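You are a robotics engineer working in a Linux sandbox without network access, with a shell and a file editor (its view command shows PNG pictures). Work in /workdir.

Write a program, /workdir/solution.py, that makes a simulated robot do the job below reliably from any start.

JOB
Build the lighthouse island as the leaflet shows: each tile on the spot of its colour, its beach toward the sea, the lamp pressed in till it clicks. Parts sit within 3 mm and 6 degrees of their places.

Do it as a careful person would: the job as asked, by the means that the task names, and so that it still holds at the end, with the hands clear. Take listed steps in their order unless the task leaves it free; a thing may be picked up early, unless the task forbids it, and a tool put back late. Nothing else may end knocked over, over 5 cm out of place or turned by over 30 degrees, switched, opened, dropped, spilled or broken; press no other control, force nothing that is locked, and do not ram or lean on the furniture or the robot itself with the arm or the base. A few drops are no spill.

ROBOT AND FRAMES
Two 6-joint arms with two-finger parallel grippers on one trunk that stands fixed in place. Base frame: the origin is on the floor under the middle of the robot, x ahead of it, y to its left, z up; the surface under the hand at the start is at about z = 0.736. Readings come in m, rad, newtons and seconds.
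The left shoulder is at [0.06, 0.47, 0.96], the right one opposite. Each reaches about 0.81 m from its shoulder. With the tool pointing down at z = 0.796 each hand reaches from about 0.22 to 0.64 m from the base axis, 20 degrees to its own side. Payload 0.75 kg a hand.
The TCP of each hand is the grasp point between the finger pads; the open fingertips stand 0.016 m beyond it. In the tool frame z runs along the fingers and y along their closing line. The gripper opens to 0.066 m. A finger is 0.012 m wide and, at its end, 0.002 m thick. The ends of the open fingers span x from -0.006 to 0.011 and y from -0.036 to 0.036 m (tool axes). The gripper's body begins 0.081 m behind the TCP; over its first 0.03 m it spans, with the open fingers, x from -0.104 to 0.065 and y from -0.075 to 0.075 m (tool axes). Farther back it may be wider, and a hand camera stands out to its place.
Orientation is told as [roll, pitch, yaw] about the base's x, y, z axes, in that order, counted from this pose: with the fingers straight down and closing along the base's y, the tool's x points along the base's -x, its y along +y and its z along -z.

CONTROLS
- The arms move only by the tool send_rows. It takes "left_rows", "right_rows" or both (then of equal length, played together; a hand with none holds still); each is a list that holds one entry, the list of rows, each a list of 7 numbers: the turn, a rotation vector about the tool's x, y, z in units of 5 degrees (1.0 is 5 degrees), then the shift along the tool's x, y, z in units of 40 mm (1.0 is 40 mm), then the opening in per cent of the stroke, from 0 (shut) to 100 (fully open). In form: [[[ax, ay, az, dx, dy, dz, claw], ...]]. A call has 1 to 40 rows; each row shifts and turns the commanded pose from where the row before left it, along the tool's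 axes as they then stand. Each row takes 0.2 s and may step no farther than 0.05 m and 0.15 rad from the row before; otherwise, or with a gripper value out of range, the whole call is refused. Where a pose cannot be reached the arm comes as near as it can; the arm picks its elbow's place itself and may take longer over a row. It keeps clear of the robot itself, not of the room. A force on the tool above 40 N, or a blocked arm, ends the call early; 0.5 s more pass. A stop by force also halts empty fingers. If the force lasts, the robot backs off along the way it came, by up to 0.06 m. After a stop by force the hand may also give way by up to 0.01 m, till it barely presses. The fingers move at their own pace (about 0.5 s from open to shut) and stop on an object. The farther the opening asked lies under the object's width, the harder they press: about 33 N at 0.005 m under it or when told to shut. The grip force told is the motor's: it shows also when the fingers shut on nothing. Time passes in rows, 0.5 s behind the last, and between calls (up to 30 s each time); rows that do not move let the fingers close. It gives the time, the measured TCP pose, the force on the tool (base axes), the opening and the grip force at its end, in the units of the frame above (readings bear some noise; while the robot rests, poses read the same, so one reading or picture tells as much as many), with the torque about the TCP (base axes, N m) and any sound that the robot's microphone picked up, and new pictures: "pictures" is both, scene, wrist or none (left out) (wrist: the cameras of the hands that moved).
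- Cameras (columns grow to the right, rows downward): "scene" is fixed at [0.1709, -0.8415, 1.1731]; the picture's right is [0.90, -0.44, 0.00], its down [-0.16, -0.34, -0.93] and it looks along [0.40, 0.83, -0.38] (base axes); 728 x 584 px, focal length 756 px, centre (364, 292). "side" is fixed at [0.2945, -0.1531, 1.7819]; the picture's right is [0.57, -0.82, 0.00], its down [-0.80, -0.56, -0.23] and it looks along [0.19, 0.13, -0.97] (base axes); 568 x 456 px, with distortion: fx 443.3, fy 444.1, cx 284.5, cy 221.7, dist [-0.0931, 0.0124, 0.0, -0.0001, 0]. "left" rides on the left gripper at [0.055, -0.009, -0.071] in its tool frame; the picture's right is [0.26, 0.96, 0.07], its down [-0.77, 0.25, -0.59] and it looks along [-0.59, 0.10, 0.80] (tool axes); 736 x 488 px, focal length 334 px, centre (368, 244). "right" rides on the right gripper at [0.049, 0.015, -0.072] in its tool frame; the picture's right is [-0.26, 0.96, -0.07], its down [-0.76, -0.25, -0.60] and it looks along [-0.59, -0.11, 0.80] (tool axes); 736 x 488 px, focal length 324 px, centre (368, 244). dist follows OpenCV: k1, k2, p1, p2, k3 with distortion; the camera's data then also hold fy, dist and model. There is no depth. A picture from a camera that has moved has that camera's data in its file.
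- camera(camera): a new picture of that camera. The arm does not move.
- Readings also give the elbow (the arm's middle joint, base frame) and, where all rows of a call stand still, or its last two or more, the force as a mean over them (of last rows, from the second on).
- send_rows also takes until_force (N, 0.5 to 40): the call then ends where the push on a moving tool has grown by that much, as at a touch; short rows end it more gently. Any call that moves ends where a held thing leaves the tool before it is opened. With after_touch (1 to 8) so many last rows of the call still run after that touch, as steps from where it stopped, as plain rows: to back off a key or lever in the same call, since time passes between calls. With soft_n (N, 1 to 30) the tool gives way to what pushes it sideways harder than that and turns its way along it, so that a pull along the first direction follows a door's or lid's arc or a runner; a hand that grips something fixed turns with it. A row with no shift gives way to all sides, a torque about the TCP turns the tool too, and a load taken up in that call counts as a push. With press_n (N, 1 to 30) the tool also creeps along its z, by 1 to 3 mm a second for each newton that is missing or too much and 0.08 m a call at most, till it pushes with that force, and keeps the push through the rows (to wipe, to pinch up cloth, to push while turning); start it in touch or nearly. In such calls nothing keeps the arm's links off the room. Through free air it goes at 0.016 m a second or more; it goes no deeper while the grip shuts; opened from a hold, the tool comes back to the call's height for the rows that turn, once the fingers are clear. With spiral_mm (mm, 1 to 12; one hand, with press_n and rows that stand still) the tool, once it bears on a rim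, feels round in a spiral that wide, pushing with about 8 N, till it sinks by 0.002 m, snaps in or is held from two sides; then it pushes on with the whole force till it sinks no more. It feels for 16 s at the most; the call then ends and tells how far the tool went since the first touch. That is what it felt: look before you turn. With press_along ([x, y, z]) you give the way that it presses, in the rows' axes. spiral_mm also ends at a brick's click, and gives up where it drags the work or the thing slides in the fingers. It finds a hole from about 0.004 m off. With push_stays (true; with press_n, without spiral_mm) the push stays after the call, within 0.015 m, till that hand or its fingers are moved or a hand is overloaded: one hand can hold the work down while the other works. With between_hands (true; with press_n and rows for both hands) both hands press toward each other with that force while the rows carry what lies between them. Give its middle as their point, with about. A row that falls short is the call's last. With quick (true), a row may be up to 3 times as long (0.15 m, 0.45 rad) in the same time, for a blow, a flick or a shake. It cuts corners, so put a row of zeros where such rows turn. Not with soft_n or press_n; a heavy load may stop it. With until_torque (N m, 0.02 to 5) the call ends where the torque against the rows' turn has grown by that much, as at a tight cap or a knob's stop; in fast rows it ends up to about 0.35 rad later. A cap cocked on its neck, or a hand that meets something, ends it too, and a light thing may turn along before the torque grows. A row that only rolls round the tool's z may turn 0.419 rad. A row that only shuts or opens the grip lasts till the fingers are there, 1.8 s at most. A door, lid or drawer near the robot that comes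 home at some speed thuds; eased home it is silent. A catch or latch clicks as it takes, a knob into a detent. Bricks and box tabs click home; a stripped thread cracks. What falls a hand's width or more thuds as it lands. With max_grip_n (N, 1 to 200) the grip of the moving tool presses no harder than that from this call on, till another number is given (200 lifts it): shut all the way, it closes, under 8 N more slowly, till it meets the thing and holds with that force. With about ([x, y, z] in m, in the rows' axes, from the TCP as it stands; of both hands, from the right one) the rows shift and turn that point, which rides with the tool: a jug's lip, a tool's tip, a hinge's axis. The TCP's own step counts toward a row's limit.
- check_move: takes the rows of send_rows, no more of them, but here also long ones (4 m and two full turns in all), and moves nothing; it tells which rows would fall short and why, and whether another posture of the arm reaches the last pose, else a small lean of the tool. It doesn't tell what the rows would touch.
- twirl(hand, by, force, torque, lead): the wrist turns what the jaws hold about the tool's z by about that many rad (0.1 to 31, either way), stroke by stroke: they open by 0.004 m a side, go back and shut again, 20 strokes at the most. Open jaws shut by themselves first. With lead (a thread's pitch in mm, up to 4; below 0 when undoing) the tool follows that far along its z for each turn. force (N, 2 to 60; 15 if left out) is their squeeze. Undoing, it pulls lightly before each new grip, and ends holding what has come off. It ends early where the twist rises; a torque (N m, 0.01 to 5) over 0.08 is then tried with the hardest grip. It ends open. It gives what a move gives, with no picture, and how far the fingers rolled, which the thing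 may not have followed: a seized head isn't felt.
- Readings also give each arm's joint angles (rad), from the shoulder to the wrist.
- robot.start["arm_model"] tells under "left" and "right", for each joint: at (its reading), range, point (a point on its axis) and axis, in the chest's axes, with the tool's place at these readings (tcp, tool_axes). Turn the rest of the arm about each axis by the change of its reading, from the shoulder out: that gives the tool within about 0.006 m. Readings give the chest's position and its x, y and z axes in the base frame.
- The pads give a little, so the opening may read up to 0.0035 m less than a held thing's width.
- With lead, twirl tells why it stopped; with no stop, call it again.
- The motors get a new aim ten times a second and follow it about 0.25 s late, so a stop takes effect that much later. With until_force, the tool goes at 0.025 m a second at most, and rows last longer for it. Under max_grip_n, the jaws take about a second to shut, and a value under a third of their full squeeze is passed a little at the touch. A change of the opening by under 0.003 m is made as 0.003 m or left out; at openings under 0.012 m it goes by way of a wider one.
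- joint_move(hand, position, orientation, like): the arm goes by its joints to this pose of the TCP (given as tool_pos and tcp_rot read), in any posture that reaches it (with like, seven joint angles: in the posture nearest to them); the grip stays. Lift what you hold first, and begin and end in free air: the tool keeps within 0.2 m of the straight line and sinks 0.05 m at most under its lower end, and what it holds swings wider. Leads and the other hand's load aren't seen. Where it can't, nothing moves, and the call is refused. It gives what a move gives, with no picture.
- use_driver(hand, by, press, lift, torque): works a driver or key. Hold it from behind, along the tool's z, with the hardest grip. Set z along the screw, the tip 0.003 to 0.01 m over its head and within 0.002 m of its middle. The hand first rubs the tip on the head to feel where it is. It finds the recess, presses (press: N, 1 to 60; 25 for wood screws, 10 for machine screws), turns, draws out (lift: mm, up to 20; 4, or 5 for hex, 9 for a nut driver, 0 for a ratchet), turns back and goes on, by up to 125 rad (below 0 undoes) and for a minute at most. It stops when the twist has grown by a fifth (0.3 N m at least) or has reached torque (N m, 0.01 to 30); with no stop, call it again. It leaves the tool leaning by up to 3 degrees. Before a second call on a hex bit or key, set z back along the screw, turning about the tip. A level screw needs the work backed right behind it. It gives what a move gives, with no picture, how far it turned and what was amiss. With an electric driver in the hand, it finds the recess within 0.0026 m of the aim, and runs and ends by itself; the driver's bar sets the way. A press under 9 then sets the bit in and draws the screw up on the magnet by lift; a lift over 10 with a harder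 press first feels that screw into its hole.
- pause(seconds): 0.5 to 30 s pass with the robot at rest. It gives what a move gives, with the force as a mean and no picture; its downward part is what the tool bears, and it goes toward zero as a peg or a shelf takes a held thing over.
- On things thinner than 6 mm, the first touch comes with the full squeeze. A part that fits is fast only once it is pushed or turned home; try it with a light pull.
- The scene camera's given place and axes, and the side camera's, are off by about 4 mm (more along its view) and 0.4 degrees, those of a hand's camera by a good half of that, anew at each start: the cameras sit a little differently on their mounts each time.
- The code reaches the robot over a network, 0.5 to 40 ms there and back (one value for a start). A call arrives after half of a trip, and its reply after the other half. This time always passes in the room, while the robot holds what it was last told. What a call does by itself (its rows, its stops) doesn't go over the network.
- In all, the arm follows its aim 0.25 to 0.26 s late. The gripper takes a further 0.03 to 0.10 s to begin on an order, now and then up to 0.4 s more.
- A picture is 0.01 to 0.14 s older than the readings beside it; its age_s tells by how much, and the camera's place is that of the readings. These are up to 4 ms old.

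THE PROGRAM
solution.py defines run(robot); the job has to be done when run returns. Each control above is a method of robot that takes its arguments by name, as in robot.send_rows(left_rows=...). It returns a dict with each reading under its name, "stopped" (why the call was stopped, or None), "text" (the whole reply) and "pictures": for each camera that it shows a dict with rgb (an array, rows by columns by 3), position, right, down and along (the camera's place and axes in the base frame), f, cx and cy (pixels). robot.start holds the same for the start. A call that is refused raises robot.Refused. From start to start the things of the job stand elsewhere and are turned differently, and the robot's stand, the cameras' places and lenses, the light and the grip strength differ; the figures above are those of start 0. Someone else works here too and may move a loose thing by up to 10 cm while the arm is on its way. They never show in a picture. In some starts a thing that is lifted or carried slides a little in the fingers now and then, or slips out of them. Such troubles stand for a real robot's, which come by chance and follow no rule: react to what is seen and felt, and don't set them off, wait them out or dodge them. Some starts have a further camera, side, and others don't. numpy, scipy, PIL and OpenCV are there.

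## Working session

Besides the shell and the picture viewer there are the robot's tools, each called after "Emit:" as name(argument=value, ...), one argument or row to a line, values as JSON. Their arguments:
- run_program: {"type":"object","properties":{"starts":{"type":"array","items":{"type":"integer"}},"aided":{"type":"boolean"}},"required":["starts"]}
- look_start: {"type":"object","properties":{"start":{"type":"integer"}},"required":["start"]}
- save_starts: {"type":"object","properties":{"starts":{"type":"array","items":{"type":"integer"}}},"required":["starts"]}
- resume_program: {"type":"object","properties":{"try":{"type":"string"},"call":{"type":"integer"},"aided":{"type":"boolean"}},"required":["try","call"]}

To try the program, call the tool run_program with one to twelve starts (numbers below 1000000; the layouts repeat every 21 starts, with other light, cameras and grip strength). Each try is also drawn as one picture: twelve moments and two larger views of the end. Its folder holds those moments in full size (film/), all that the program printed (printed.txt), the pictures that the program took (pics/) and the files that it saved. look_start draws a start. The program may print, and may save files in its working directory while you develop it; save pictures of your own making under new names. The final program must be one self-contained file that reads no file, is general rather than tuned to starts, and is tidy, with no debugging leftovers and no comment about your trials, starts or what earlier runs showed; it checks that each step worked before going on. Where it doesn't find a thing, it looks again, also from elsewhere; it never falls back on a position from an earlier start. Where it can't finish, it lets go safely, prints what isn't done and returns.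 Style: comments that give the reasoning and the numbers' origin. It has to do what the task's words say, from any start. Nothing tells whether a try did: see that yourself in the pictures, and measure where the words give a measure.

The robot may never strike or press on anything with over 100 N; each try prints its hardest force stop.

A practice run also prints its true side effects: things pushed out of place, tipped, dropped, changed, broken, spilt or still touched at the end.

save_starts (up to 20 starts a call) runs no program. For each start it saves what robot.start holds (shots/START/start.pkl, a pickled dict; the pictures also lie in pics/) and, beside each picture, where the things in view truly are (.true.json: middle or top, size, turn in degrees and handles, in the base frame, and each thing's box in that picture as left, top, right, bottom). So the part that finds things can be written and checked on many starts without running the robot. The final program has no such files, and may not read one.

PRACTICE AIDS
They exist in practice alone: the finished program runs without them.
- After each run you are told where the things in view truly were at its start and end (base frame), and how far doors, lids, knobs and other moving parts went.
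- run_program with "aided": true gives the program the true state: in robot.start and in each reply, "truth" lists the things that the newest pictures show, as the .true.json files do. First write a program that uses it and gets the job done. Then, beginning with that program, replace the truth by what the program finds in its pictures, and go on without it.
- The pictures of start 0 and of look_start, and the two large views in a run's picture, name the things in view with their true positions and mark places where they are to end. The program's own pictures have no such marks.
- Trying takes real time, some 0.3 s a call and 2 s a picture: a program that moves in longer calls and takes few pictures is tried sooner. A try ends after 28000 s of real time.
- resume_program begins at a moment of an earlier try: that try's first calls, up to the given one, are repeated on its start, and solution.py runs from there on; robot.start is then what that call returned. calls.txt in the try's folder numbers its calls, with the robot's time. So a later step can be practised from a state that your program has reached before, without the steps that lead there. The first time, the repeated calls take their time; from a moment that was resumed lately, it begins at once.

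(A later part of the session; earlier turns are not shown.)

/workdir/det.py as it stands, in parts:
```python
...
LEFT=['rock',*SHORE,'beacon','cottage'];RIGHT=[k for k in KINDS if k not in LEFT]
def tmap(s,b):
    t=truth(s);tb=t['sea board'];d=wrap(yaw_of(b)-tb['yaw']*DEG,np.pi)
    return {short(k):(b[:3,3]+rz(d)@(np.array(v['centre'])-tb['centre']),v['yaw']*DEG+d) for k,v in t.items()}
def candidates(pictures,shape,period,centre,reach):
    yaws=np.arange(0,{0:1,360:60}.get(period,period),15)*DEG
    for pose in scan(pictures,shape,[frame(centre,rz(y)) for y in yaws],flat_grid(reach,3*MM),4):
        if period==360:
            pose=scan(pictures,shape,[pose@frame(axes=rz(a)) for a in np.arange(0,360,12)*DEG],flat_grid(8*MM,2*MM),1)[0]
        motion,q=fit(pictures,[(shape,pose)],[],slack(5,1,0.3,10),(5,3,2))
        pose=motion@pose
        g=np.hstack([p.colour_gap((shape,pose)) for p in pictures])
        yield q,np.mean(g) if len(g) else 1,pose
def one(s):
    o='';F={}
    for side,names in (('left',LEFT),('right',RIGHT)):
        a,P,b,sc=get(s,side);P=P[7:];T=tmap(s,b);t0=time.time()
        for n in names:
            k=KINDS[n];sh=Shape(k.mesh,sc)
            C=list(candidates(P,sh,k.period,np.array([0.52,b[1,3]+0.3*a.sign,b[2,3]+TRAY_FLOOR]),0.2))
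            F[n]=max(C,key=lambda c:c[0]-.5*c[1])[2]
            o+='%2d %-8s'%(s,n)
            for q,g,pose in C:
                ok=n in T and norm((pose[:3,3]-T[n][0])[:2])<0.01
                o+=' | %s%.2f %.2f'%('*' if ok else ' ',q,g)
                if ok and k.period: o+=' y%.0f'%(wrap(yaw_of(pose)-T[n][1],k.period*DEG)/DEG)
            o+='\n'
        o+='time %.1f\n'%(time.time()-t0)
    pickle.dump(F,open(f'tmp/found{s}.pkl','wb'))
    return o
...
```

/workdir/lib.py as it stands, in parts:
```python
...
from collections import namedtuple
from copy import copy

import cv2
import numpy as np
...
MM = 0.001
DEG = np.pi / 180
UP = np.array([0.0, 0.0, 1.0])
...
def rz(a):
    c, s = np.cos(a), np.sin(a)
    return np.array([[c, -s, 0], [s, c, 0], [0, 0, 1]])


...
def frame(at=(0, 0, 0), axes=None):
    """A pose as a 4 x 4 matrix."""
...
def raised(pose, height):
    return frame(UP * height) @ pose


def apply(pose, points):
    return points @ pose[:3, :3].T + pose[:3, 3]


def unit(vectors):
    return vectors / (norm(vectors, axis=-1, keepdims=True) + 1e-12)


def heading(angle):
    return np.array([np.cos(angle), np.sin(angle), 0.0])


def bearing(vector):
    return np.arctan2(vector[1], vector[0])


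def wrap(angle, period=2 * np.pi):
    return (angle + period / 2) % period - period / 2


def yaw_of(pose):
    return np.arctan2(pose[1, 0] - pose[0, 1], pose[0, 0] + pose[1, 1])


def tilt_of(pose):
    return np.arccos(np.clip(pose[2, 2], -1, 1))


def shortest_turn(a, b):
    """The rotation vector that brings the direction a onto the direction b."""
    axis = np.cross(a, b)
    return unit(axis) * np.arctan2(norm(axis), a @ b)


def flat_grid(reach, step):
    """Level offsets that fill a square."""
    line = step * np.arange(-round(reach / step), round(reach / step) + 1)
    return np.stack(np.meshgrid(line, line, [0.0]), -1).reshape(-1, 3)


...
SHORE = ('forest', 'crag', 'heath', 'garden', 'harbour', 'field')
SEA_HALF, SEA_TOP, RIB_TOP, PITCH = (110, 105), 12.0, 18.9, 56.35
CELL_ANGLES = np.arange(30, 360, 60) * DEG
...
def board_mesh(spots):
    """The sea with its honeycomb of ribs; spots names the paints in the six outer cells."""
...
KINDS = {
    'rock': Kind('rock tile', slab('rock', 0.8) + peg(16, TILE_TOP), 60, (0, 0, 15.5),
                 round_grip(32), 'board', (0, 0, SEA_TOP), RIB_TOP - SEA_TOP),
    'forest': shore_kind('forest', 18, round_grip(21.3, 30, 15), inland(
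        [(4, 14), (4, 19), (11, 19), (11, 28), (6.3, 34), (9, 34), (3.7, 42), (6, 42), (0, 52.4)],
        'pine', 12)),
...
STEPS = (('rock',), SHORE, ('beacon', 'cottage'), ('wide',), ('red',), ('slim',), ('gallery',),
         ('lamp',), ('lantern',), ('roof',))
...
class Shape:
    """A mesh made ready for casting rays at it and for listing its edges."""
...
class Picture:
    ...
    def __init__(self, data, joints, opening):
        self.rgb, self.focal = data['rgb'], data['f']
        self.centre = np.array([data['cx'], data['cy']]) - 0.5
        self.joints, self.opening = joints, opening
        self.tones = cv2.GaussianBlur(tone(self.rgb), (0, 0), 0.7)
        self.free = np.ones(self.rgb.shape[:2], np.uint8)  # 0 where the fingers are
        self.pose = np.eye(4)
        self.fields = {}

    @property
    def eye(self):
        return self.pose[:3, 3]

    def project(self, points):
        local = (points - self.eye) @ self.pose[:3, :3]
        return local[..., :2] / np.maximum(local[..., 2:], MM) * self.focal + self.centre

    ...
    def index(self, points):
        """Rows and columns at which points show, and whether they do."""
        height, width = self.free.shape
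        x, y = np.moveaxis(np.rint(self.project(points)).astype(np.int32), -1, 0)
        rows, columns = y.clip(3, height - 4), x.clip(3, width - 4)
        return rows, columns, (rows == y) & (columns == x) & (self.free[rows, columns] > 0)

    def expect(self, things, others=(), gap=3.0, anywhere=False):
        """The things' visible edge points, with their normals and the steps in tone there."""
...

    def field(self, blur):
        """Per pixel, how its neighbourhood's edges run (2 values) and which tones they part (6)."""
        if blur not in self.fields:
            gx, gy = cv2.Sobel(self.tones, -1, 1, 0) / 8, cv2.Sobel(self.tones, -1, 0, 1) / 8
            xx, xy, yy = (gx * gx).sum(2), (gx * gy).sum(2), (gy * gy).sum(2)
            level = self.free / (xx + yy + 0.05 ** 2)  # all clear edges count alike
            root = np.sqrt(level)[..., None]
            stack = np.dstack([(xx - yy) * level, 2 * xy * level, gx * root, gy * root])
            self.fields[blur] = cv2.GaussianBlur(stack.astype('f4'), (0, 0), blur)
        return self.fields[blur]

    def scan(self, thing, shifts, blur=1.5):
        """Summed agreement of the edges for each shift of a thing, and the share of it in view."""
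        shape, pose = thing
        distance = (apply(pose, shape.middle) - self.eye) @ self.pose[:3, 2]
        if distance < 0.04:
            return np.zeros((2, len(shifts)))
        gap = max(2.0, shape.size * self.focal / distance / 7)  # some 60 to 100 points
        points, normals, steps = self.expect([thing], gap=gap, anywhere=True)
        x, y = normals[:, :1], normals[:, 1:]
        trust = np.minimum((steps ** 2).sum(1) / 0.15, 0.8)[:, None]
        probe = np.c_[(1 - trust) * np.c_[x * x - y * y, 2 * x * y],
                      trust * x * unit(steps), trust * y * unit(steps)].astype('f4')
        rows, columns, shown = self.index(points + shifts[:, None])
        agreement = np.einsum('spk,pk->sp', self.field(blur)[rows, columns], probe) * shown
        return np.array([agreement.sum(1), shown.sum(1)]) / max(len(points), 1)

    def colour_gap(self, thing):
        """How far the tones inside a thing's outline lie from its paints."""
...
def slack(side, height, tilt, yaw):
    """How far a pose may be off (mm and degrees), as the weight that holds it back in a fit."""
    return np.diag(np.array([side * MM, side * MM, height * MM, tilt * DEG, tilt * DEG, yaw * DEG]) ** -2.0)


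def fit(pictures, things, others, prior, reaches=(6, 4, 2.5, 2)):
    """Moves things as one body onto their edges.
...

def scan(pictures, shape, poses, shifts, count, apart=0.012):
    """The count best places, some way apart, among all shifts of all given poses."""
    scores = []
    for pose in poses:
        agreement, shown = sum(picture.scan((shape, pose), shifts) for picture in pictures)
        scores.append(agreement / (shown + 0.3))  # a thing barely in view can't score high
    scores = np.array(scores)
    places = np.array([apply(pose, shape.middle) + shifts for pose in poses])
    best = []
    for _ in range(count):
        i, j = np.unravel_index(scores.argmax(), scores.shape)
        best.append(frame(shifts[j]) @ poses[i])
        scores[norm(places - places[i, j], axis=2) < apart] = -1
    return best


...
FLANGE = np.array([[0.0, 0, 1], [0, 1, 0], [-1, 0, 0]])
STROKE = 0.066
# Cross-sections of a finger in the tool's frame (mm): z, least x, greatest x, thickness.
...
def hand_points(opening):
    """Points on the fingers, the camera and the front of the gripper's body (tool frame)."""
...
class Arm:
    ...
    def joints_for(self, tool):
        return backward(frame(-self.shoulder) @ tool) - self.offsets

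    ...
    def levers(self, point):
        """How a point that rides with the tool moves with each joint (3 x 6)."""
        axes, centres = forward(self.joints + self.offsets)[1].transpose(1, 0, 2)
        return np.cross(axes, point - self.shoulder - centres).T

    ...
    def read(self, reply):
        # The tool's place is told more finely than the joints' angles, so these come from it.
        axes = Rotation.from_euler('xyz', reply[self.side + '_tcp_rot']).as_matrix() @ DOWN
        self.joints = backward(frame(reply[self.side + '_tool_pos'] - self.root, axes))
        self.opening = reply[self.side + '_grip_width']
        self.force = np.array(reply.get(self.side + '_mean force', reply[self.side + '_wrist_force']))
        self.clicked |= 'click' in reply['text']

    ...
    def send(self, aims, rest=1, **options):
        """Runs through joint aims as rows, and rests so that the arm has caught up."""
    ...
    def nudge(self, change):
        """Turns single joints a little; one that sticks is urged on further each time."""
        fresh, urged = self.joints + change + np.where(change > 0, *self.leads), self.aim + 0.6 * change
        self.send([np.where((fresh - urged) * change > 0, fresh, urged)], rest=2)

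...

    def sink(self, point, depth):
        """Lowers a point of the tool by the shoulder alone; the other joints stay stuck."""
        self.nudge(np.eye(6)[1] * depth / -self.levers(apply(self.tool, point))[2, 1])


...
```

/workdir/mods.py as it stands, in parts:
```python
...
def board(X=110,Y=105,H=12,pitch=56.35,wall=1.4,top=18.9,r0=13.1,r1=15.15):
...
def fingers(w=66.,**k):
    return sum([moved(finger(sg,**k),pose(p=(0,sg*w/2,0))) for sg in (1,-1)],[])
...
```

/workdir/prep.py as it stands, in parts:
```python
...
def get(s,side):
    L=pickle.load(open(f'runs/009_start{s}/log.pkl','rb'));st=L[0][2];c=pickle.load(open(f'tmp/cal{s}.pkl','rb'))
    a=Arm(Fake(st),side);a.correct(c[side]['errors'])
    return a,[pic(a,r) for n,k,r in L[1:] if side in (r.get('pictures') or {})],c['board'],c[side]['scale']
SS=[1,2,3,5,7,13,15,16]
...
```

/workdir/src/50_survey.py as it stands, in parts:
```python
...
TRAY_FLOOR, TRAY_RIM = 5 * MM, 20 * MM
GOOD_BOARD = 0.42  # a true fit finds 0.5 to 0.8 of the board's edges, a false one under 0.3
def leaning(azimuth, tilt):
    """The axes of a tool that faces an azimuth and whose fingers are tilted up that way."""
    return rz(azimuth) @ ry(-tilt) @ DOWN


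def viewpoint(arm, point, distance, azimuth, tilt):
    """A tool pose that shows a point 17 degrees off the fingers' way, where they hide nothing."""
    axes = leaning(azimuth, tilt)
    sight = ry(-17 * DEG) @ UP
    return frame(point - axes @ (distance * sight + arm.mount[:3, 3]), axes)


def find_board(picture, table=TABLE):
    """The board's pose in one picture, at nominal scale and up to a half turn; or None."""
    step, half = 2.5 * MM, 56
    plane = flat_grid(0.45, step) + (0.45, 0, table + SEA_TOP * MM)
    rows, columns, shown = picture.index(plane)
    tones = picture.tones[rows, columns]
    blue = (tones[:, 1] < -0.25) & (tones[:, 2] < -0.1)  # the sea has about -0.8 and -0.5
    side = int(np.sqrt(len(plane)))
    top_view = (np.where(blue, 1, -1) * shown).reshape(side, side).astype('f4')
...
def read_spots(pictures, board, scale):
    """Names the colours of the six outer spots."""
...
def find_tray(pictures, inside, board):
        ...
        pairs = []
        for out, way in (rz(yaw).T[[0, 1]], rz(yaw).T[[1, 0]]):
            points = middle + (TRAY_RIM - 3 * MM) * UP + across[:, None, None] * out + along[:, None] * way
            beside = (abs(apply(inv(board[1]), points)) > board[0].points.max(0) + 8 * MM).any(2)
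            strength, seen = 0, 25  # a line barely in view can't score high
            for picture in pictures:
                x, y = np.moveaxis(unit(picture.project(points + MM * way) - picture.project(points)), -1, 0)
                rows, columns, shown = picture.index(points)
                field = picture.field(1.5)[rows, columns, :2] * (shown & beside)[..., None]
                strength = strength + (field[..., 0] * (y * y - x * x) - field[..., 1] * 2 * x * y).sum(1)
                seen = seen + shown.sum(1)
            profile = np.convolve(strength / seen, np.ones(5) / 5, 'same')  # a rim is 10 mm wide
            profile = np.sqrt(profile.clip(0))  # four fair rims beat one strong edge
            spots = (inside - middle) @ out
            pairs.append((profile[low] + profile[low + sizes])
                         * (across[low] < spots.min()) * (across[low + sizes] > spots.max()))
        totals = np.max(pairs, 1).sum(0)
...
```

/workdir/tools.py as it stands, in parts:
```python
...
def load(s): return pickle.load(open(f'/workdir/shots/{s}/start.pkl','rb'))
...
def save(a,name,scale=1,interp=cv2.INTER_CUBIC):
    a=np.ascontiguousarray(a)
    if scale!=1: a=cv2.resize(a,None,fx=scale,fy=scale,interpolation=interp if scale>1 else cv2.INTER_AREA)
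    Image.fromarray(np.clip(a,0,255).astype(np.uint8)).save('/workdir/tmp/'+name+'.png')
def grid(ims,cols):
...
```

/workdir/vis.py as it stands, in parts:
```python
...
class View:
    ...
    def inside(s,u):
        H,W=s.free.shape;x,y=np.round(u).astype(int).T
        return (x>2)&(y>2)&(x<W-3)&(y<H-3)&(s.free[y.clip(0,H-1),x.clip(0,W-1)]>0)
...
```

View /workdir/tmp/a.png

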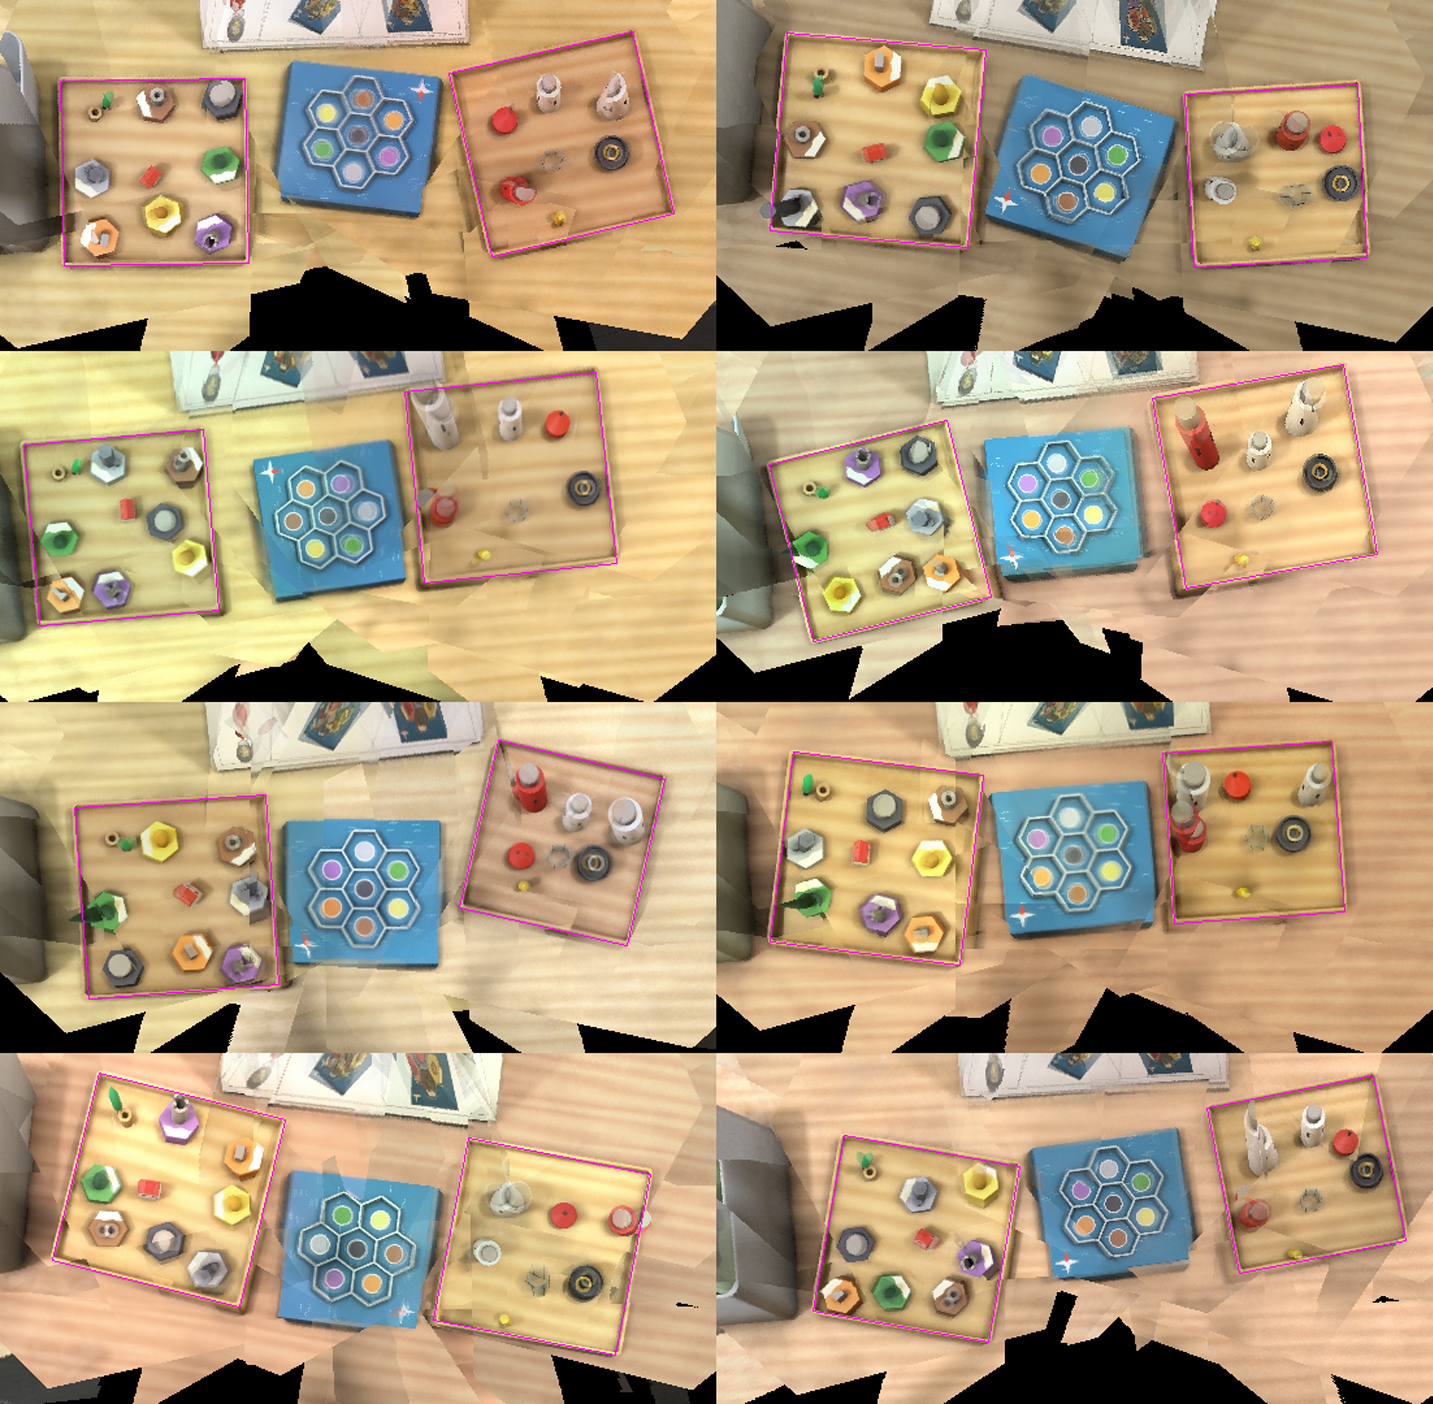

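```bash
cd /workdir && export OMP_NUM_THREADS=1 && cat > t2.py <<'E'
from det import *
ims=[]
for s in SS:
    F=pickle.load(open(f'tmp/found{s}.pkl','rb'))
    a,P,b,sc=get(s,'left');T=tmap(s,b)
    for p in (P[7],P[9],P[10]):
        c=p.project(F['cottage'][:3,3]+UP*.015).astype(int);im=cv2.resize(p.rgb[c[1]-32:c[1]+32,c[0]-32:c[0]+32][::-1,::-1],None,fx=3,fy=3,interpolation=cv2.INTER_CUBIC)
        az=wrap(bearing(p.eye-F['cottage'][:3,3])-T['cottage'][1])/DEG
        cv2.putText(im,'%.0f'%az,(3,15),0,.6,(0,0,0),2);ims.append((az,im))
ims=[i for a,i in sorted(ims,key=lambda x:x[0])]
L=pickle.load(open('runs/008_start0/log.pkl','rb'))
R=[p['rgb'] for n,k,r in L[1:] for p in (r.get('pictures') or {}).values()]
x=cv2.resize(R[8][225:488,360:700][::-1,::-1],None,fx=2.2,fy=2.2,interpolation=cv2.INTER_CUBIC)
save(grid([grid(ims,8),x],1),'a')
E
python t2.py
```

```text
(no output)
```

View /workdir/tmp/a.png

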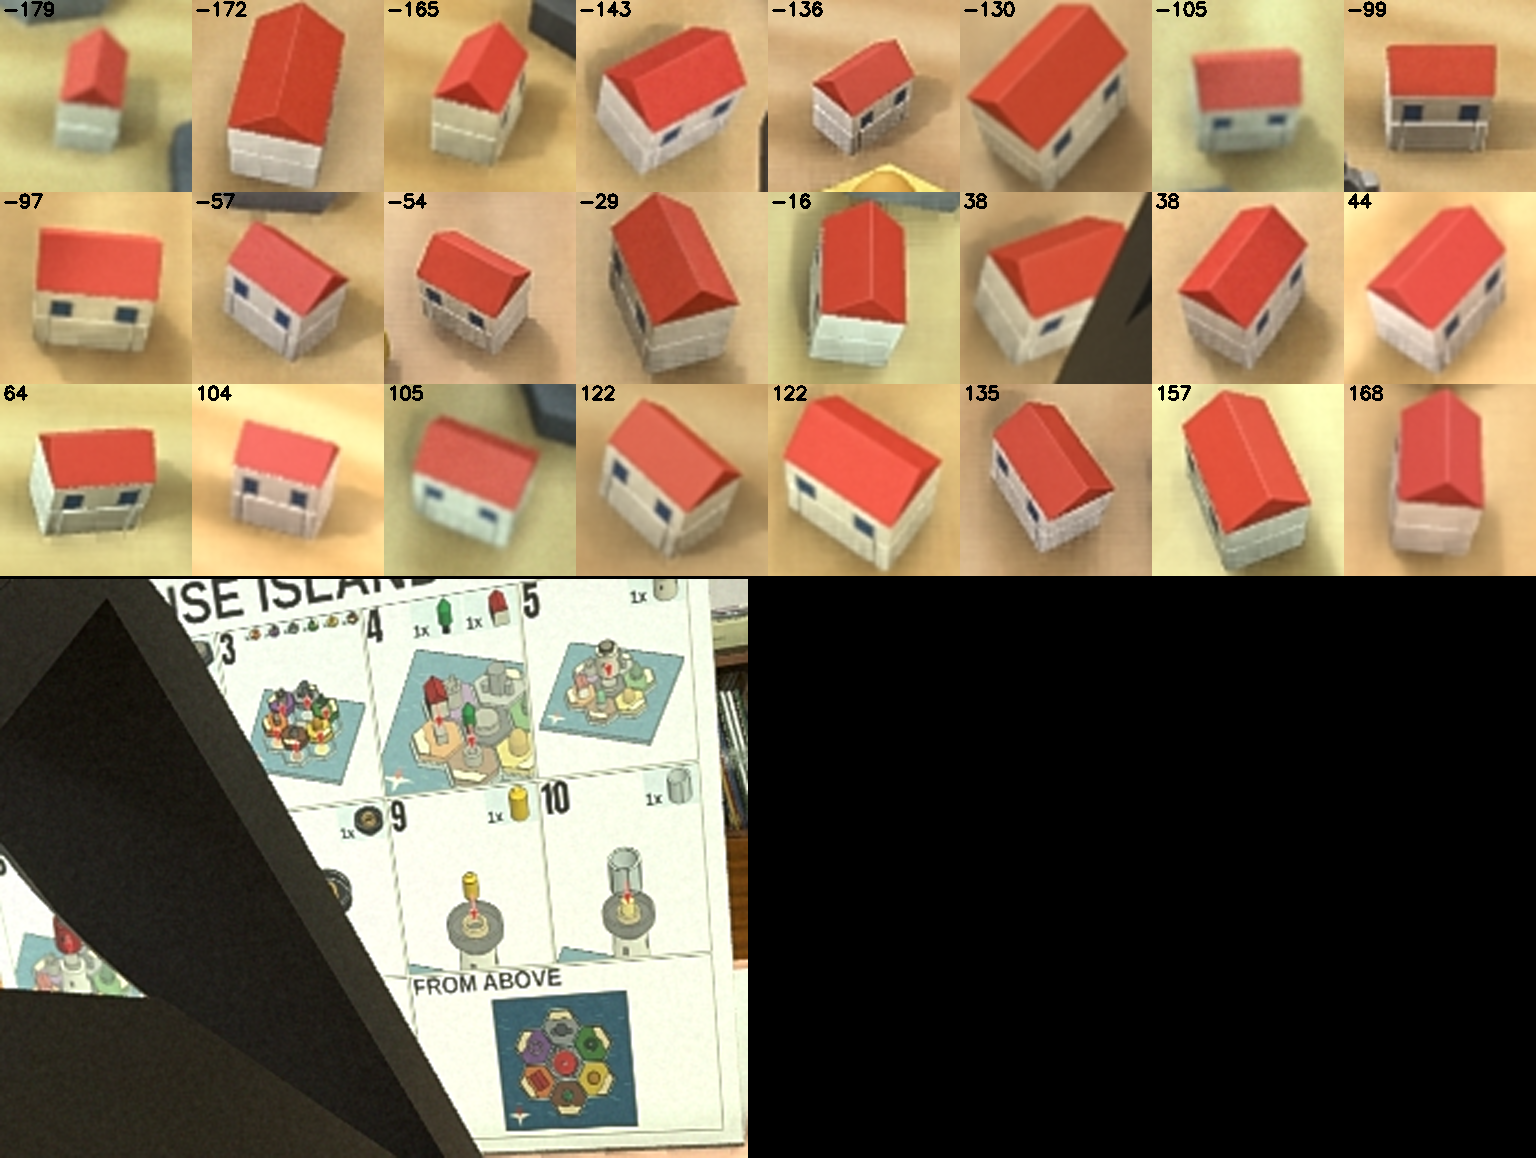

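```bash
cd /workdir && export OMP_NUM_THREADS=1 && python - <<'E'
s=open('src/30_vision.py').read()
a=s.index("    def scan(self, thing");b=s.index("        x, y = normals[:, :1]")
s=s[:a]+'''    def scan(self, edges, shifts):
        """Summed agreement of expected edges for each of their shifts, and the share in view."""
        points, normals, steps = edges
'''+s[b:]
s=s.replace("self.field(blur)[rows, columns], probe","self.field[rows, columns], probe")
a=s.index("    def field(self, blur)");b=s.index("    def scan(self, edges")
s=s[:a]+'''    @cached_property
    def field(self):
        """Per pixel, how its neighbourhood's edges run (2 values) and which tones they part (6)."""
        gx, gy = cv2.Sobel(self.tones, -1, 1, 0) / 8, cv2.Sobel(self.tones, -1, 0, 1) / 8
        xx, xy, yy = (gx * gx).sum(2), (gx * gy).sum(2), (gy * gy).sum(2)
        level = self.free / (xx + yy + 0.05 ** 2)  # all clear edges count alike
        root = np.sqrt(level)[..., None]
        stack = np.dstack([(xx - yy) * level, 2 * xy * level, gx * root, gy * root])
        return cv2.GaussianBlur(stack.astype('f4'), (0, 0), 1.5)

'''+s[b:]
s=s.replace("        self.fields = {}\n","")
a=s.index("def scan(pictures")
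s=s[:a]+'''def track(picture, things, others, prior, shifts):
    """Like fit, but first tries out shifts, so that no edge is taken for its neighbour."""
    agreement = picture.scan(picture.expect(things, others, gap=5), shifts)[0]
    jump = frame(shifts[agreement.argmax()])
    fits = []
    for start in [np.eye(4), jump][:1 + (norm(jump[:3, 3]) > 1.5 * MM)]:
        motion, quality = fit([picture], [(shape, start @ pose) for shape, pose in things], others, prior)
        fits.append((motion @ start, quality))
    return max(fits, key=lambda found: found[1])


def scan(pictures, shape, poses, shifts, count, apart=0.012):
    """The count best places, some way apart, among all shifts of all given poses."""
    scores = []
    for pose in poses:
        total = np.zeros((2, len(shifts)))
        for picture in pictures:
            distance = (apply(pose, shape.middle) - picture.eye) @ picture.pose[:3, 2]
            if distance > 0.04:
                gap = np.clip(shape.size * picture.focal / distance / 7, 2, 12)  # some 100 points
                total += picture.scan(picture.expect([(shape, pose)], gap=gap, anywhere=True), shifts)
        scores.append(total[0] / (total[1] + 0.3))  # a thing barely in view can't score high
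    scores = np.array(scores)
    places = np.array([apply(pose, shape.middle) + shifts for pose in poses])
    best = []
    for _ in range(count):
        i, j = np.unravel_index(scores.argmax(), scores.shape)
        best.append(frame(shifts[j]) @ poses[i])
        scores[norm(places - places[i, j], axis=2) < apart] = -1
    return best


def likeness(pictures, thing, quality):
    """Edges and colours in one score: 0.35 to 0.8 for the part itself, less for others."""
    gaps = np.hstack([picture.colour_gap(thing) for picture in pictures])
    return quality - 0.5 * gaps.mean() if len(gaps) > 10 else -1.0


'''
open('src/30_vision.py','w').write(s)
s=open('src/10_geometry.py').read()
s=s.replace("from copy import copy\n","from copy import copy\nfrom functools import cached_property\n")
s=s.replace('''def apply(pose''','''def spun(pose, angle):
    """The pose turned about its own z axis."""
    return pose @ frame(axes=rz(angle))


def apply(pose''')
open('src/10_geometry.py','w').write(s)
s=open('src/50_survey.py').read()
s=s.replace("picture.field(1.5)[","picture.field[")
s=s.replace('''def find_board(''','''def telling_views(arm, point):
    """Six views of a point from postures as unlike each other as can be."""
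    outward, views = bearing(point - arm.shoulder), []
    for azimuth, tilt, distance in product(range(-150, 151, 30), range(-10, 41, 10), (0.21, 0.3)):
        tool = viewpoint(arm, point, distance, outward + azimuth * DEG, tilt * DEG)
        x, _, z = apply(tool, hand_points(STROKE)).T
        # The hand stays over the parts, short of the leaflet, and off the robot's trunk.
        if arm.strain(tool) < 0.7 and z.min() > point[2] + 0.1 and 0.2 < x.min() < x.max() < point[0] + 0.12:
            views.append(tool)
    weights = np.array([2, 2, 2, 1, 1, 0.7])  # the big joints move the camera most
    postures = np.array([arm.joints_for(tool) for tool in views]) * weights
    gaps, chosen = norm(postures - arm.joints * weights, axis=1), []
    for _ in range(6):
        chosen.append(gaps.argmax())
        gaps = np.minimum(gaps, norm(postures - postures[chosen[-1]], axis=1))
    return [views[i] for i in sorted(chosen, key=lambda i: postures[i, 5])]


def views_round(arm, centre, twist):
    """Four views that between them show 0.2 m all round a point on the table."""
    views = []
    for azimuth, back in ((75, 0.09), (0, -0.03), (-75, 0.09), (0, 0.16)):
        azimuth = azimuth * DEG * arm.sign + twist
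        at = centre - back * heading(azimuth) + 0.17 * UP
        at[0] = np.clip(at[0], 0.3, 0.56)  # between the robot's trunk and the leaflet
        away = (at - arm.shoulder) * (1, 1, 0)
        views.append(frame(at - unit(away) * max(norm(away) - 0.53, 0), leaning(azimuth, 0)))
    return views


def find_board(''')
open('src/50_survey.py','w').write(s)
s=open('src/10_geometry.py').read()
s=s.replace("from functools import cached_property\n","from functools import cached_property\nfrom itertools import product\n")
open('src/10_geometry.py','w').write(s)
s=open('src/40_arm.py').read()
s=s.replace("self.aim + 0.6 * change\n","self.aim + 0.5 * change + 0.001 * np.sign(change)\n")
a=s.index("    def sink(")
s=s[:a]+'''    def eased(self):
        """Aims in the middle of the joints' friction, where none is about to slip."""
        middle = self.joints + self.leads.mean(0)
        return np.clip(self.aim, middle - 0.002, middle + 0.002)

    def sink(self, point, depth):
        """Lowers a point of the tool by the shoulder alone; the other joints stay stuck."""
        aim = self.eased()
        aim[1] = (max(self.aim[1], self.joints[1] + self.leads[0, 1])
                  - depth / self.levers(apply(self.tool, point))[2, 1])
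        self.send([(self.aim + aim) / 2, aim], rest=2)

    def push(self, depth):
        """Moves the aim straight down; against something firm each mm makes about 1.4 N."""
        self.send([self.aim + self.joints_for(raised(self.tool, -depth)) - self.joints], rest=2)


'''
open('src/40_arm.py','w').write(s)
E
cat > src/60_bench.py <<'E'
# ------------------------------------------------------------ what is where on the table

TRUNK = 0.165  # no point of a hand is let nearer to the robot than this x
SEEN = 0.28  # the likeness from which on a part counts as found
TILTS = np.arange(0, 41, 5) * DEG

# The tool's pose in the part's frame, the part's width there, by how much the part is spun
# against its seat, and where it is first to be set down for a new grip (or None).
Plan = namedtuple('Plan', 'cost grasp width spin stopover')


def grasp_at(point, azimuth, tilt):
    """The tool's pose with the middle of the fingertips' ends at a point.  A tilted hand
    takes it nearer the pads' lower edge, so that it stands across more of the pads."""
    return frame(point, leaning(azimuth, tilt)) @ frame(-MM * np.array([3.8 + 6 * np.sin(tilt), 0, 15.8]))


class Relief:
    """A map of heights, for judging how near a hand comes to things."""

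    STEP, CORNER, SIZE, LAYERS = 2 * MM, np.array([0.0, -0.8]), (800, 500), 8

    def __init__(self, table, trays, things):
        self.heights = np.full(self.SIZE, table, 'f4')
        square = np.array([(1, 1, 0), (1, -1, 0), (-1, -1, 0), (-1, 1, 0)])
        for pose, half in trays:
            # Other things stand beside the trays, the highest being a box.
            self.draw(apply(pose, square * 0.3 + (0, np.sign(pose[1, 3]) * (half + 0.325), 0)), table + 0.12)
            self.draw(apply(pose, square * (half + 4 * MM)), table + TRAY_RIM)
            self.draw(apply(pose, square * (half - 5 * MM)), table + TRAY_FLOOR)
        ground = self.heights.copy()
        triangles = np.vstack([apply(pose, shape.triangles) for shape, pose in things])
        for triangle in triangles[triangles[..., 2].max(1).argsort()]:
            self.draw(triangle, triangle[:, 2].max())
        self.heights = np.maximum(self.heights, ground)
        self.layers = np.dstack([
            cv2.dilate(self.heights, cv2.getStructuringElement(cv2.MORPH_ELLIPSE, (2 * n + 1,) * 2))
            for n in range(self.LAYERS)])

    def cells(self, points):
        return np.rint((points[..., :2] - self.CORNER) / self.STEP).astype(np.int32)

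    def draw(self, corners, height):
        cv2.fillConvexPoly(self.heights, self.cells(corners), float(height))

    def around(self, points):
        """The greatest heights within 0, 2, ... 14 mm of each point."""
        x, y = np.moveaxis(self.cells(points), -1, 0)
        return self.layers[y.clip(0, self.SIZE[0] - 1), x.clip(0, self.SIZE[1] - 1)]

    def gap(self, points):
        """How far the points are from anything beside them, up to 16 mm; 0 if one is inside."""
        return (self.around(points) < points[..., 2:]).sum(-1).min() * self.STEP


class Bench:
    """All that has been found out about the table, the board and the parts."""

    def __init__(self, board, scale, spots):
        self.board, self.table, self.mm, self.spots = board, board[2, 3], scale * MM, spots
        self.shapes = {name: Shape(kind.mesh, scale) for name, kind in KINDS.items()}
        self.shapes['board'] = Shape(board_mesh(spots), scale)
        self.trays = []
        self.loose = {}  # poses of the parts that lie about
        self.built = {'board': np.eye(4)}  # poses on the board

    def pose(self, name):
        return self.board @ self.built[name] if name in self.built else self.loose[name]

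    def things(self, names):
        return [(self.shapes[name], self.pose(name)) for name in names]

    def all_but(self, *names):
        return self.things(name for name in (*self.built, *self.loose) if name not in names)

    def relief(self, *without):
        return Relief(self.table, self.trays, self.all_but(*without))

    def seat(self, name):
        if name in SHORE:
            outward = CELL_ANGLES[self.spots.index(name)]
            return self.board @ frame((PITCH * heading(outward) + SEA_TOP * UP) * self.mm, rz(outward + np.pi / 2))
        return self.pose(KINDS[name].base) @ frame(np.array(KINDS[name].seat) * self.mm)

    # -- seeing

    def see_island(self, picture, others=()):
        """Fits the board with all that is built.  It may lean a little, as the arm errs."""
        self.board = frame((*self.board[:2, 3], self.table), rz(yaw_of(self.board)))
        motion, quality = track(picture, self.things(self.built), others, slack(4, 2, 0.3, 2),
                                flat_grid(12 * MM, MM))
        if quality > GOOD_BOARD:
            self.board = motion @ self.board
        return quality > GOOD_BOARD

    def find_island(self, pictures):
        """Seeks the board up to 0.12 m and 45 degrees from where it was."""
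        shape = self.shapes['board']
        poses = [spun(self.board, angle * DEG) for angle in range(-45, 46, 2)]
        known = self.board
        for self.board in scan(pictures, shape, poses, flat_grid(0.12, 3 * MM), 3):
            if any([self.see_island(picture) for picture in pictures]):
                return True
        self.board = known
        return False

    def see_part(self, picture, name, prior):
        """Fits a loose part near where it was; tells whether it is still there."""
        shape, pose = self.shapes[name], self.loose[name]
        motion, quality = track(picture, [(shape, pose)], self.all_but(name), prior, flat_grid(10 * MM, MM))
        there = likeness([picture], (shape, motion @ pose), quality) > SEEN
        if there:
            self.loose[name] = motion @ pose
        return there

    def find_parts(self, pictures, names, centre):
        """Seeks parts within 0.2 m of a point, on whatever is there to stand on."""
        shifts = flat_grid(0.2, 3 * MM)
        shifts[:, 2] = (self.relief(*self.loose).around(centre + shifts)[:, 0] - centre[2]
                        if len(self.trays) == 2 else TRAY_FLOOR)
        found = []
        for name in names:
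            shape, period = self.shapes[name], KINDS[name].period
            # A shore tile is first sought by its six sides, then turned all the way round.
            yaws = range(0, 60 if name in SHORE else period or 1, 15)
            for pose in scan(pictures, shape, [frame(centre, rz(yaw * DEG)) for yaw in yaws], shifts, 5):
                if name in SHORE:
                    pose, = scan(pictures, shape, [spun(pose, yaw * DEG) for yaw in range(0, 360, 12)],
                                 flat_grid(8 * MM, 2 * MM), 1)
                motion, quality = fit(pictures, [(shape, pose)], [], slack(5, 1, 0.3, 10), (5, 3, 2))
                found.append((likeness(pictures, (shape, motion @ pose), quality), name, motion @ pose))
        taken = {}
        for score, name, pose in sorted(found, key=lambda candidate: -candidate[0]):
            if score > SEEN and name not in taken and all(
                    norm(pose[:2, 3] - other[:2, 3]) > 15 * MM for other in taken.values()):
                taken[name] = pose
        self.loose.update(taken)
        return [name for name in names if name not in taken]

    # -- planning

    @staticmethod
    def awkwardness(arm, tool, hand, relief):
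        """About 0 for an easy pose with room round the hand, 1 for a poor one, or infinite."""
        strain = arm.strain(tool)
        points = apply(tool, hand)
        if strain == np.inf or points[:, 0].min() < TRUNK:
            return np.inf
        gap = relief.gap(points + MM * UP)
        return strain + arm.strain(raised(tool, 0.07)) + (4 * np.exp(-gap / (3 * MM)) if gap else 20)

    def grasp_costs(self, arm, name, pose, relief):
        """The awkwardness of each grasp of a part at a pose, by azimuth and tilt."""
        kind, costs = KINDS[name], []
        for azimuth, width in kind.widths.items():
            hand = hand_points(min(width * self.mm + SPARE, STROKE))
            costs.append([self.awkwardness(arm, pose @ grasp_at(np.array(kind.nip) * self.mm, azimuth * DEG, tilt),
                                           hand, relief) for tilt in TILTS])
        # Under a broad part held upright, the hand's camera would see nothing of the tower.
        best_tilt = 25 * DEG if name in ('wide', 'red', 'slim', 'gallery', 'lantern', 'roof') else 10 * DEG
        return np.array(costs) + (TILTS - best_tilt) ** 2

    def join(self, name, start_costs, end_costs):
        """The best grasp that serves at both ends of a carry."""
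        kind = KINDS[name]
        azimuths = np.array(list(kind.widths))
        spins = azimuths - azimuths[:, None]
        totals = start_costs[:, None] + end_costs
        totals[spins % (kind.period or 1) != 0] = np.inf
        i, j, k = np.unravel_index(totals.argmin(), totals.shape)
        return Plan(totals.min(), grasp_at(np.array(kind.nip) * self.mm, azimuths[i] * DEG, TILTS[k]),
                    kind.widths[azimuths[i]] * self.mm, spins[i, j] * DEG, None)

    def free_spot(self, arm, relief):
        """A level place in easy reach, with room for a part and the fingers."""
        spots = flat_grid(0.15, 0.01) + (0.4, 0.28 * arm.sign, 0)
        heights = relief.around(spots[:, None] + flat_grid(0.036, 0.012))
        spots[:, 2] = heights.min((1, 2))
        uneven = np.ptp(heights, axis=(1, 2)) > MM
        return spots[(uneven + norm(spots[:, :2] - (0.44, 0.26 * arm.sign), axis=1)).argmin()]

    def plan(self, arm, name, stopovers=True):
        """How to bring a part to its seat.  Far out the hand must lean, and then it can't
        turn much: such a part is set down nearer by, partly turned, and gripped anew."""
        relief = self.relief(name)
        start, end = (self.grasp_costs(arm, name, pose, relief) for pose in (self.loose[name], self.seat(name)))
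        best, detour = self.join(name, start, end), 1.0
        if stopovers and best.cost > start.min() + end.min() + detour:
            spot = self.free_spot(arm, relief)
            for yaw in range(0, KINDS[name].period or 1, 30):
                stopover = frame(spot, rz(yaw * DEG))
                there = self.grasp_costs(arm, name, stopover, relief)
                first = self.join(name, start, there)
                cost = first.cost + self.join(name, there, end).cost + detour
                if cost < best.cost:
                    best = first._replace(cost=cost, stopover=stopover)
        return best

    def best_pull(self):
        """The shift that brings the board near the robot without running it into a tray."""
        corners = np.array(SEA_HALF + (0,)) * self.mm * [(1, 1, 0), (1, -1, 0), (-1, -1, 0), (-1, 1, 0)]
        outline = apply(self.board, np.linspace(corners, np.roll(corners, 1, 0), 40).reshape(-1, 3))

        def rub(shift):
            points = outline + np.linspace(0, 1, 25)[:, None, None] * shift
            return max(half + 8 * MM - abs(apply(inv(pose), points)[..., :2]).max(2).min()
                       for pose, half in self.trays)

        # The table begins at x = 0.17.  The left hand has the outer cells to reach, the right
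        # hand only the middle, so a little to the left is best.
        furthest, at_first = min(0.19 - outline[:, 0].min(), 0), max(rub(np.zeros(3)), 0)
        shifts = [np.array([x, y, 0]) for x in np.linspace(furthest, 0, 15) for y in np.arange(-30, 31) * 4 * MM]
        return min(shifts, key=lambda shift: shift[0] + 0.5 * abs(self.board[1, 3] + shift[1] - 0.03)
                   + 8 * max(rub(shift) - at_first, 0))

    def rib_grasp(self, arm, shift):
        """A pinch on a rib ahead of the board's middle, behind which the board trails straight."""
        relief, hand, choices = self.relief(), hand_points(SPARE + 3 * MM), [(np.inf, None)]
        empty = Relief(self.table, self.trays, self.things(self.loose))
        for cell, side, along in product(CELL_ANGLES, CELL_ANGLES, (-7, 0, 7)):
            point = (PITCH * heading(cell) + rz(side) @ (PITCH / 2, along, 0)) * self.mm
            askew = norm(shortest_turn(self.board[:3, :3] @ point, shift))
            for facing, tilt in product((-1, 1), TILTS if askew < 20 * DEG else ()):
                grasp = grasp_at(point + (SEA_TOP + 1.5) * self.mm * UP, side + facing * np.pi / 2, tilt)
                cost = (self.awkwardness(arm, raised(self.board @ grasp, 8 * MM), hand, relief)
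                        + self.awkwardness(arm, frame(shift) @ self.board @ grasp, hand, empty))
                choices.append((cost + 5 * askew + tilt ** 2 - 5 * norm(point), grasp))
        return min(choices, key=lambda choice: choice[0])


E
sed -i 's/^STROKE = 0.066/STROKE, SPARE = 0.066, 0.012  # to take a part, the fingers open by SPARE more than its width/' src/40_arm.py
cat src/[1-6]*.py > lib.py; cat > t3.py <<'E'
from det import *
def one(s):
    o=''
    A={h:get(s,h) for h in ('left','right')};a,P,b,sc=A['left']
    B=Bench(b,sc,read_spots(P[:7],b,sc));B.loose=pickle.load(open(f'tmp/found{s}.pkl','rb'));B.trays=list(pickle.load(open(f'tmp/trays{s}.pkl','rb')).values())
    t0=time.time();sh=B.best_pull();o+='%d %s %s %.1fs\n'%(s,(b[:3,3]+sh)[:2],[round(B.rib_grasp(A[h][0],sh)[0],2) for h in A],time.time()-t0)
    B.board=frame(sh)@b
    for step in STEPS:
        for n in sorted(step,key=lambda n:B.plan(A['left' if n in LEFT else 'right'][0],n,False).cost):
            arm=A['left' if n in LEFT else 'right'][0];p=B.plan(arm,n)
            o+=' %s %.1f t%.0f'%(n[:4],p.cost,180-tilt_of(p.grasp)/DEG)
            if p.stopover is not None:
                B.loose[n]=spun(p.stopover,p.spin);o+=' S%s'%p.stopover[:2,3];p=B.plan(arm,n);o+='%.1f'%p.cost
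            B.built[n]=inv(B.board)@spun(B.seat(n),p.spin);del B.loose[n];o+=';'
    return o+' %.0fs'%(time.time()-t0)
from multiprocessing import Pool
for o in Pool(2).map(one,SS): print(o)
E
python t3.py
```

```text
1 [0.308 0.026] [inf, np.float64(3.08)] 0.6s
 rock 0.3 t25; heat 0.1 t10; fiel 0.1 t10; fore 0.1 t10; gard 0.1 t10; crag 0.1 t0; harb 0.1 t15; beac 0.1 t10; cott 0.3 t5; wide 0.1 t25; red 0.1 t25; slim 0.1 t25; gall 0.1 t25; lamp 0.1 t15; lant 0.1 t25; roof 0.2 t25; 5s
2 [0.333 0.016] [np.float64(1.52), np.float64(0.65)] 0.6s
 rock 0.1 t10; heat 0.0 t10; harb 0.1 t10; fore 0.2 t20; fiel 1.0 t25; gard 0.6 t30; crag 0.7 t0; beac 0.2 t20; cott 0.2 t10; wide 0.1 t25; red 0.1 t25; slim 0.1 t25; gall 0.2 t30; lamp 0.2 t20; lant 0.1 t25; roof 0.2 t25; 5s
3 [0.312 0.028] [inf, np.float64(1.9)] 0.6s
 rock 0.1 t10; fiel 0.1 t10; fore 0.1 t10; heat 0.1 t10; gard 0.4 t10; harb 0.5 t25; crag 1.2 t15 S[0.45 0.26]0.1; beac 0.1 t10; cott 0.2 t5; wide 0.6 t35; red 0.1 t25; slim 0.2 t30; gall 0.1 t25; lamp 0.1 t15; lant 0.1 t25; roof 0.3 t25; 5s
5 [ 0.304 -0.031] [inf, inf] 0.6s
 rock 0.2 t20; gard 0.1 t10; harb 0.1 t10; crag 0.1 t15; heat 0.1 t10; fore 0.2 t20; fiel 0.5 t10; beac 0.1 t10; cott 0.2 t10; wide 0.1 t25; red 0.1 t25; slim 0.1 t25; gall 0.1 t25; lamp 0.1 t10; lant 0.1 t25; roof 0.2 t25; 5s
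7 [ 0.3   -0.032] [np.float64(1.75), np.float64(0.32)] 0.6s
 rock 0.1 t10; heat 0.1 t10; gard 0.1 t10; crag 0.1 t15; harb 0.2 t15; fiel 0.7 t20; fore 1.2 t10 S[0.43 0.27]0.2; beac 0.1 t10; cott 0.2 t10; wide 0.1 t25; red 0.1 t25; slim 0.1 t25; gall 0.1 t25; lamp 0.1 t10; lant 0.1 t25; roof 0.2 t25; 5s
13 [0.309 0.009] [np.float64(2.65), np.float64(1.66)] 0.6s
 rock 0.1 t15; crag 0.1 t10; fiel 0.1 t10; heat 0.1 t10; gard 0.1 t5; fore 0.1 t10; harb 1.3 t20 S[0.46 0.26]0.1; beac 0.1 t15; cott 0.2 t10; wide 0.2 t25; red 0.1 t25; slim 0.1 t25; gall 0.1 t25; lamp 0.1 t15; lant 0.1 t25; roof 0.3 t25; 5s
15 [0.316 0.032] [np.float64(1.25), np.float64(0.41)] 0.6s
 rock 0.1 t10; crag 0.1 t10; harb 0.1 t10; fore 0.1 t10; fiel 0.1 t15; heat 1.2 t30; gard 1.4 t25 S[0.49 0.25]0.1; cott 0.2 t10; beac 0.5 t30; wide 0.1 t20; red 0.1 t25; slim 0.1 t25; gall 0.1 t25; lamp 0.3 t15; lant 0.1 t25; roof 0.2 t25; 5s
16 [ 0.306 -0.039] [inf, np.float64(0.91)] 0.6s
 rock 0.1 t10; harb 0.1 t10; heat 0.1 t10; crag 0.1 t15; fore 0.2 t20; fiel 0.4 t20; gard 1.1 t10 S[0.44 0.26]0.1; beac 0.1 t15; cott 0.2 t10; wide 0.1 t25; red 0.1 t25; slim 0.1 t25; gall 0.3 t10; lamp 1.1 t5; lant 0.1 t25; roof 0.2 t25; 5s
```

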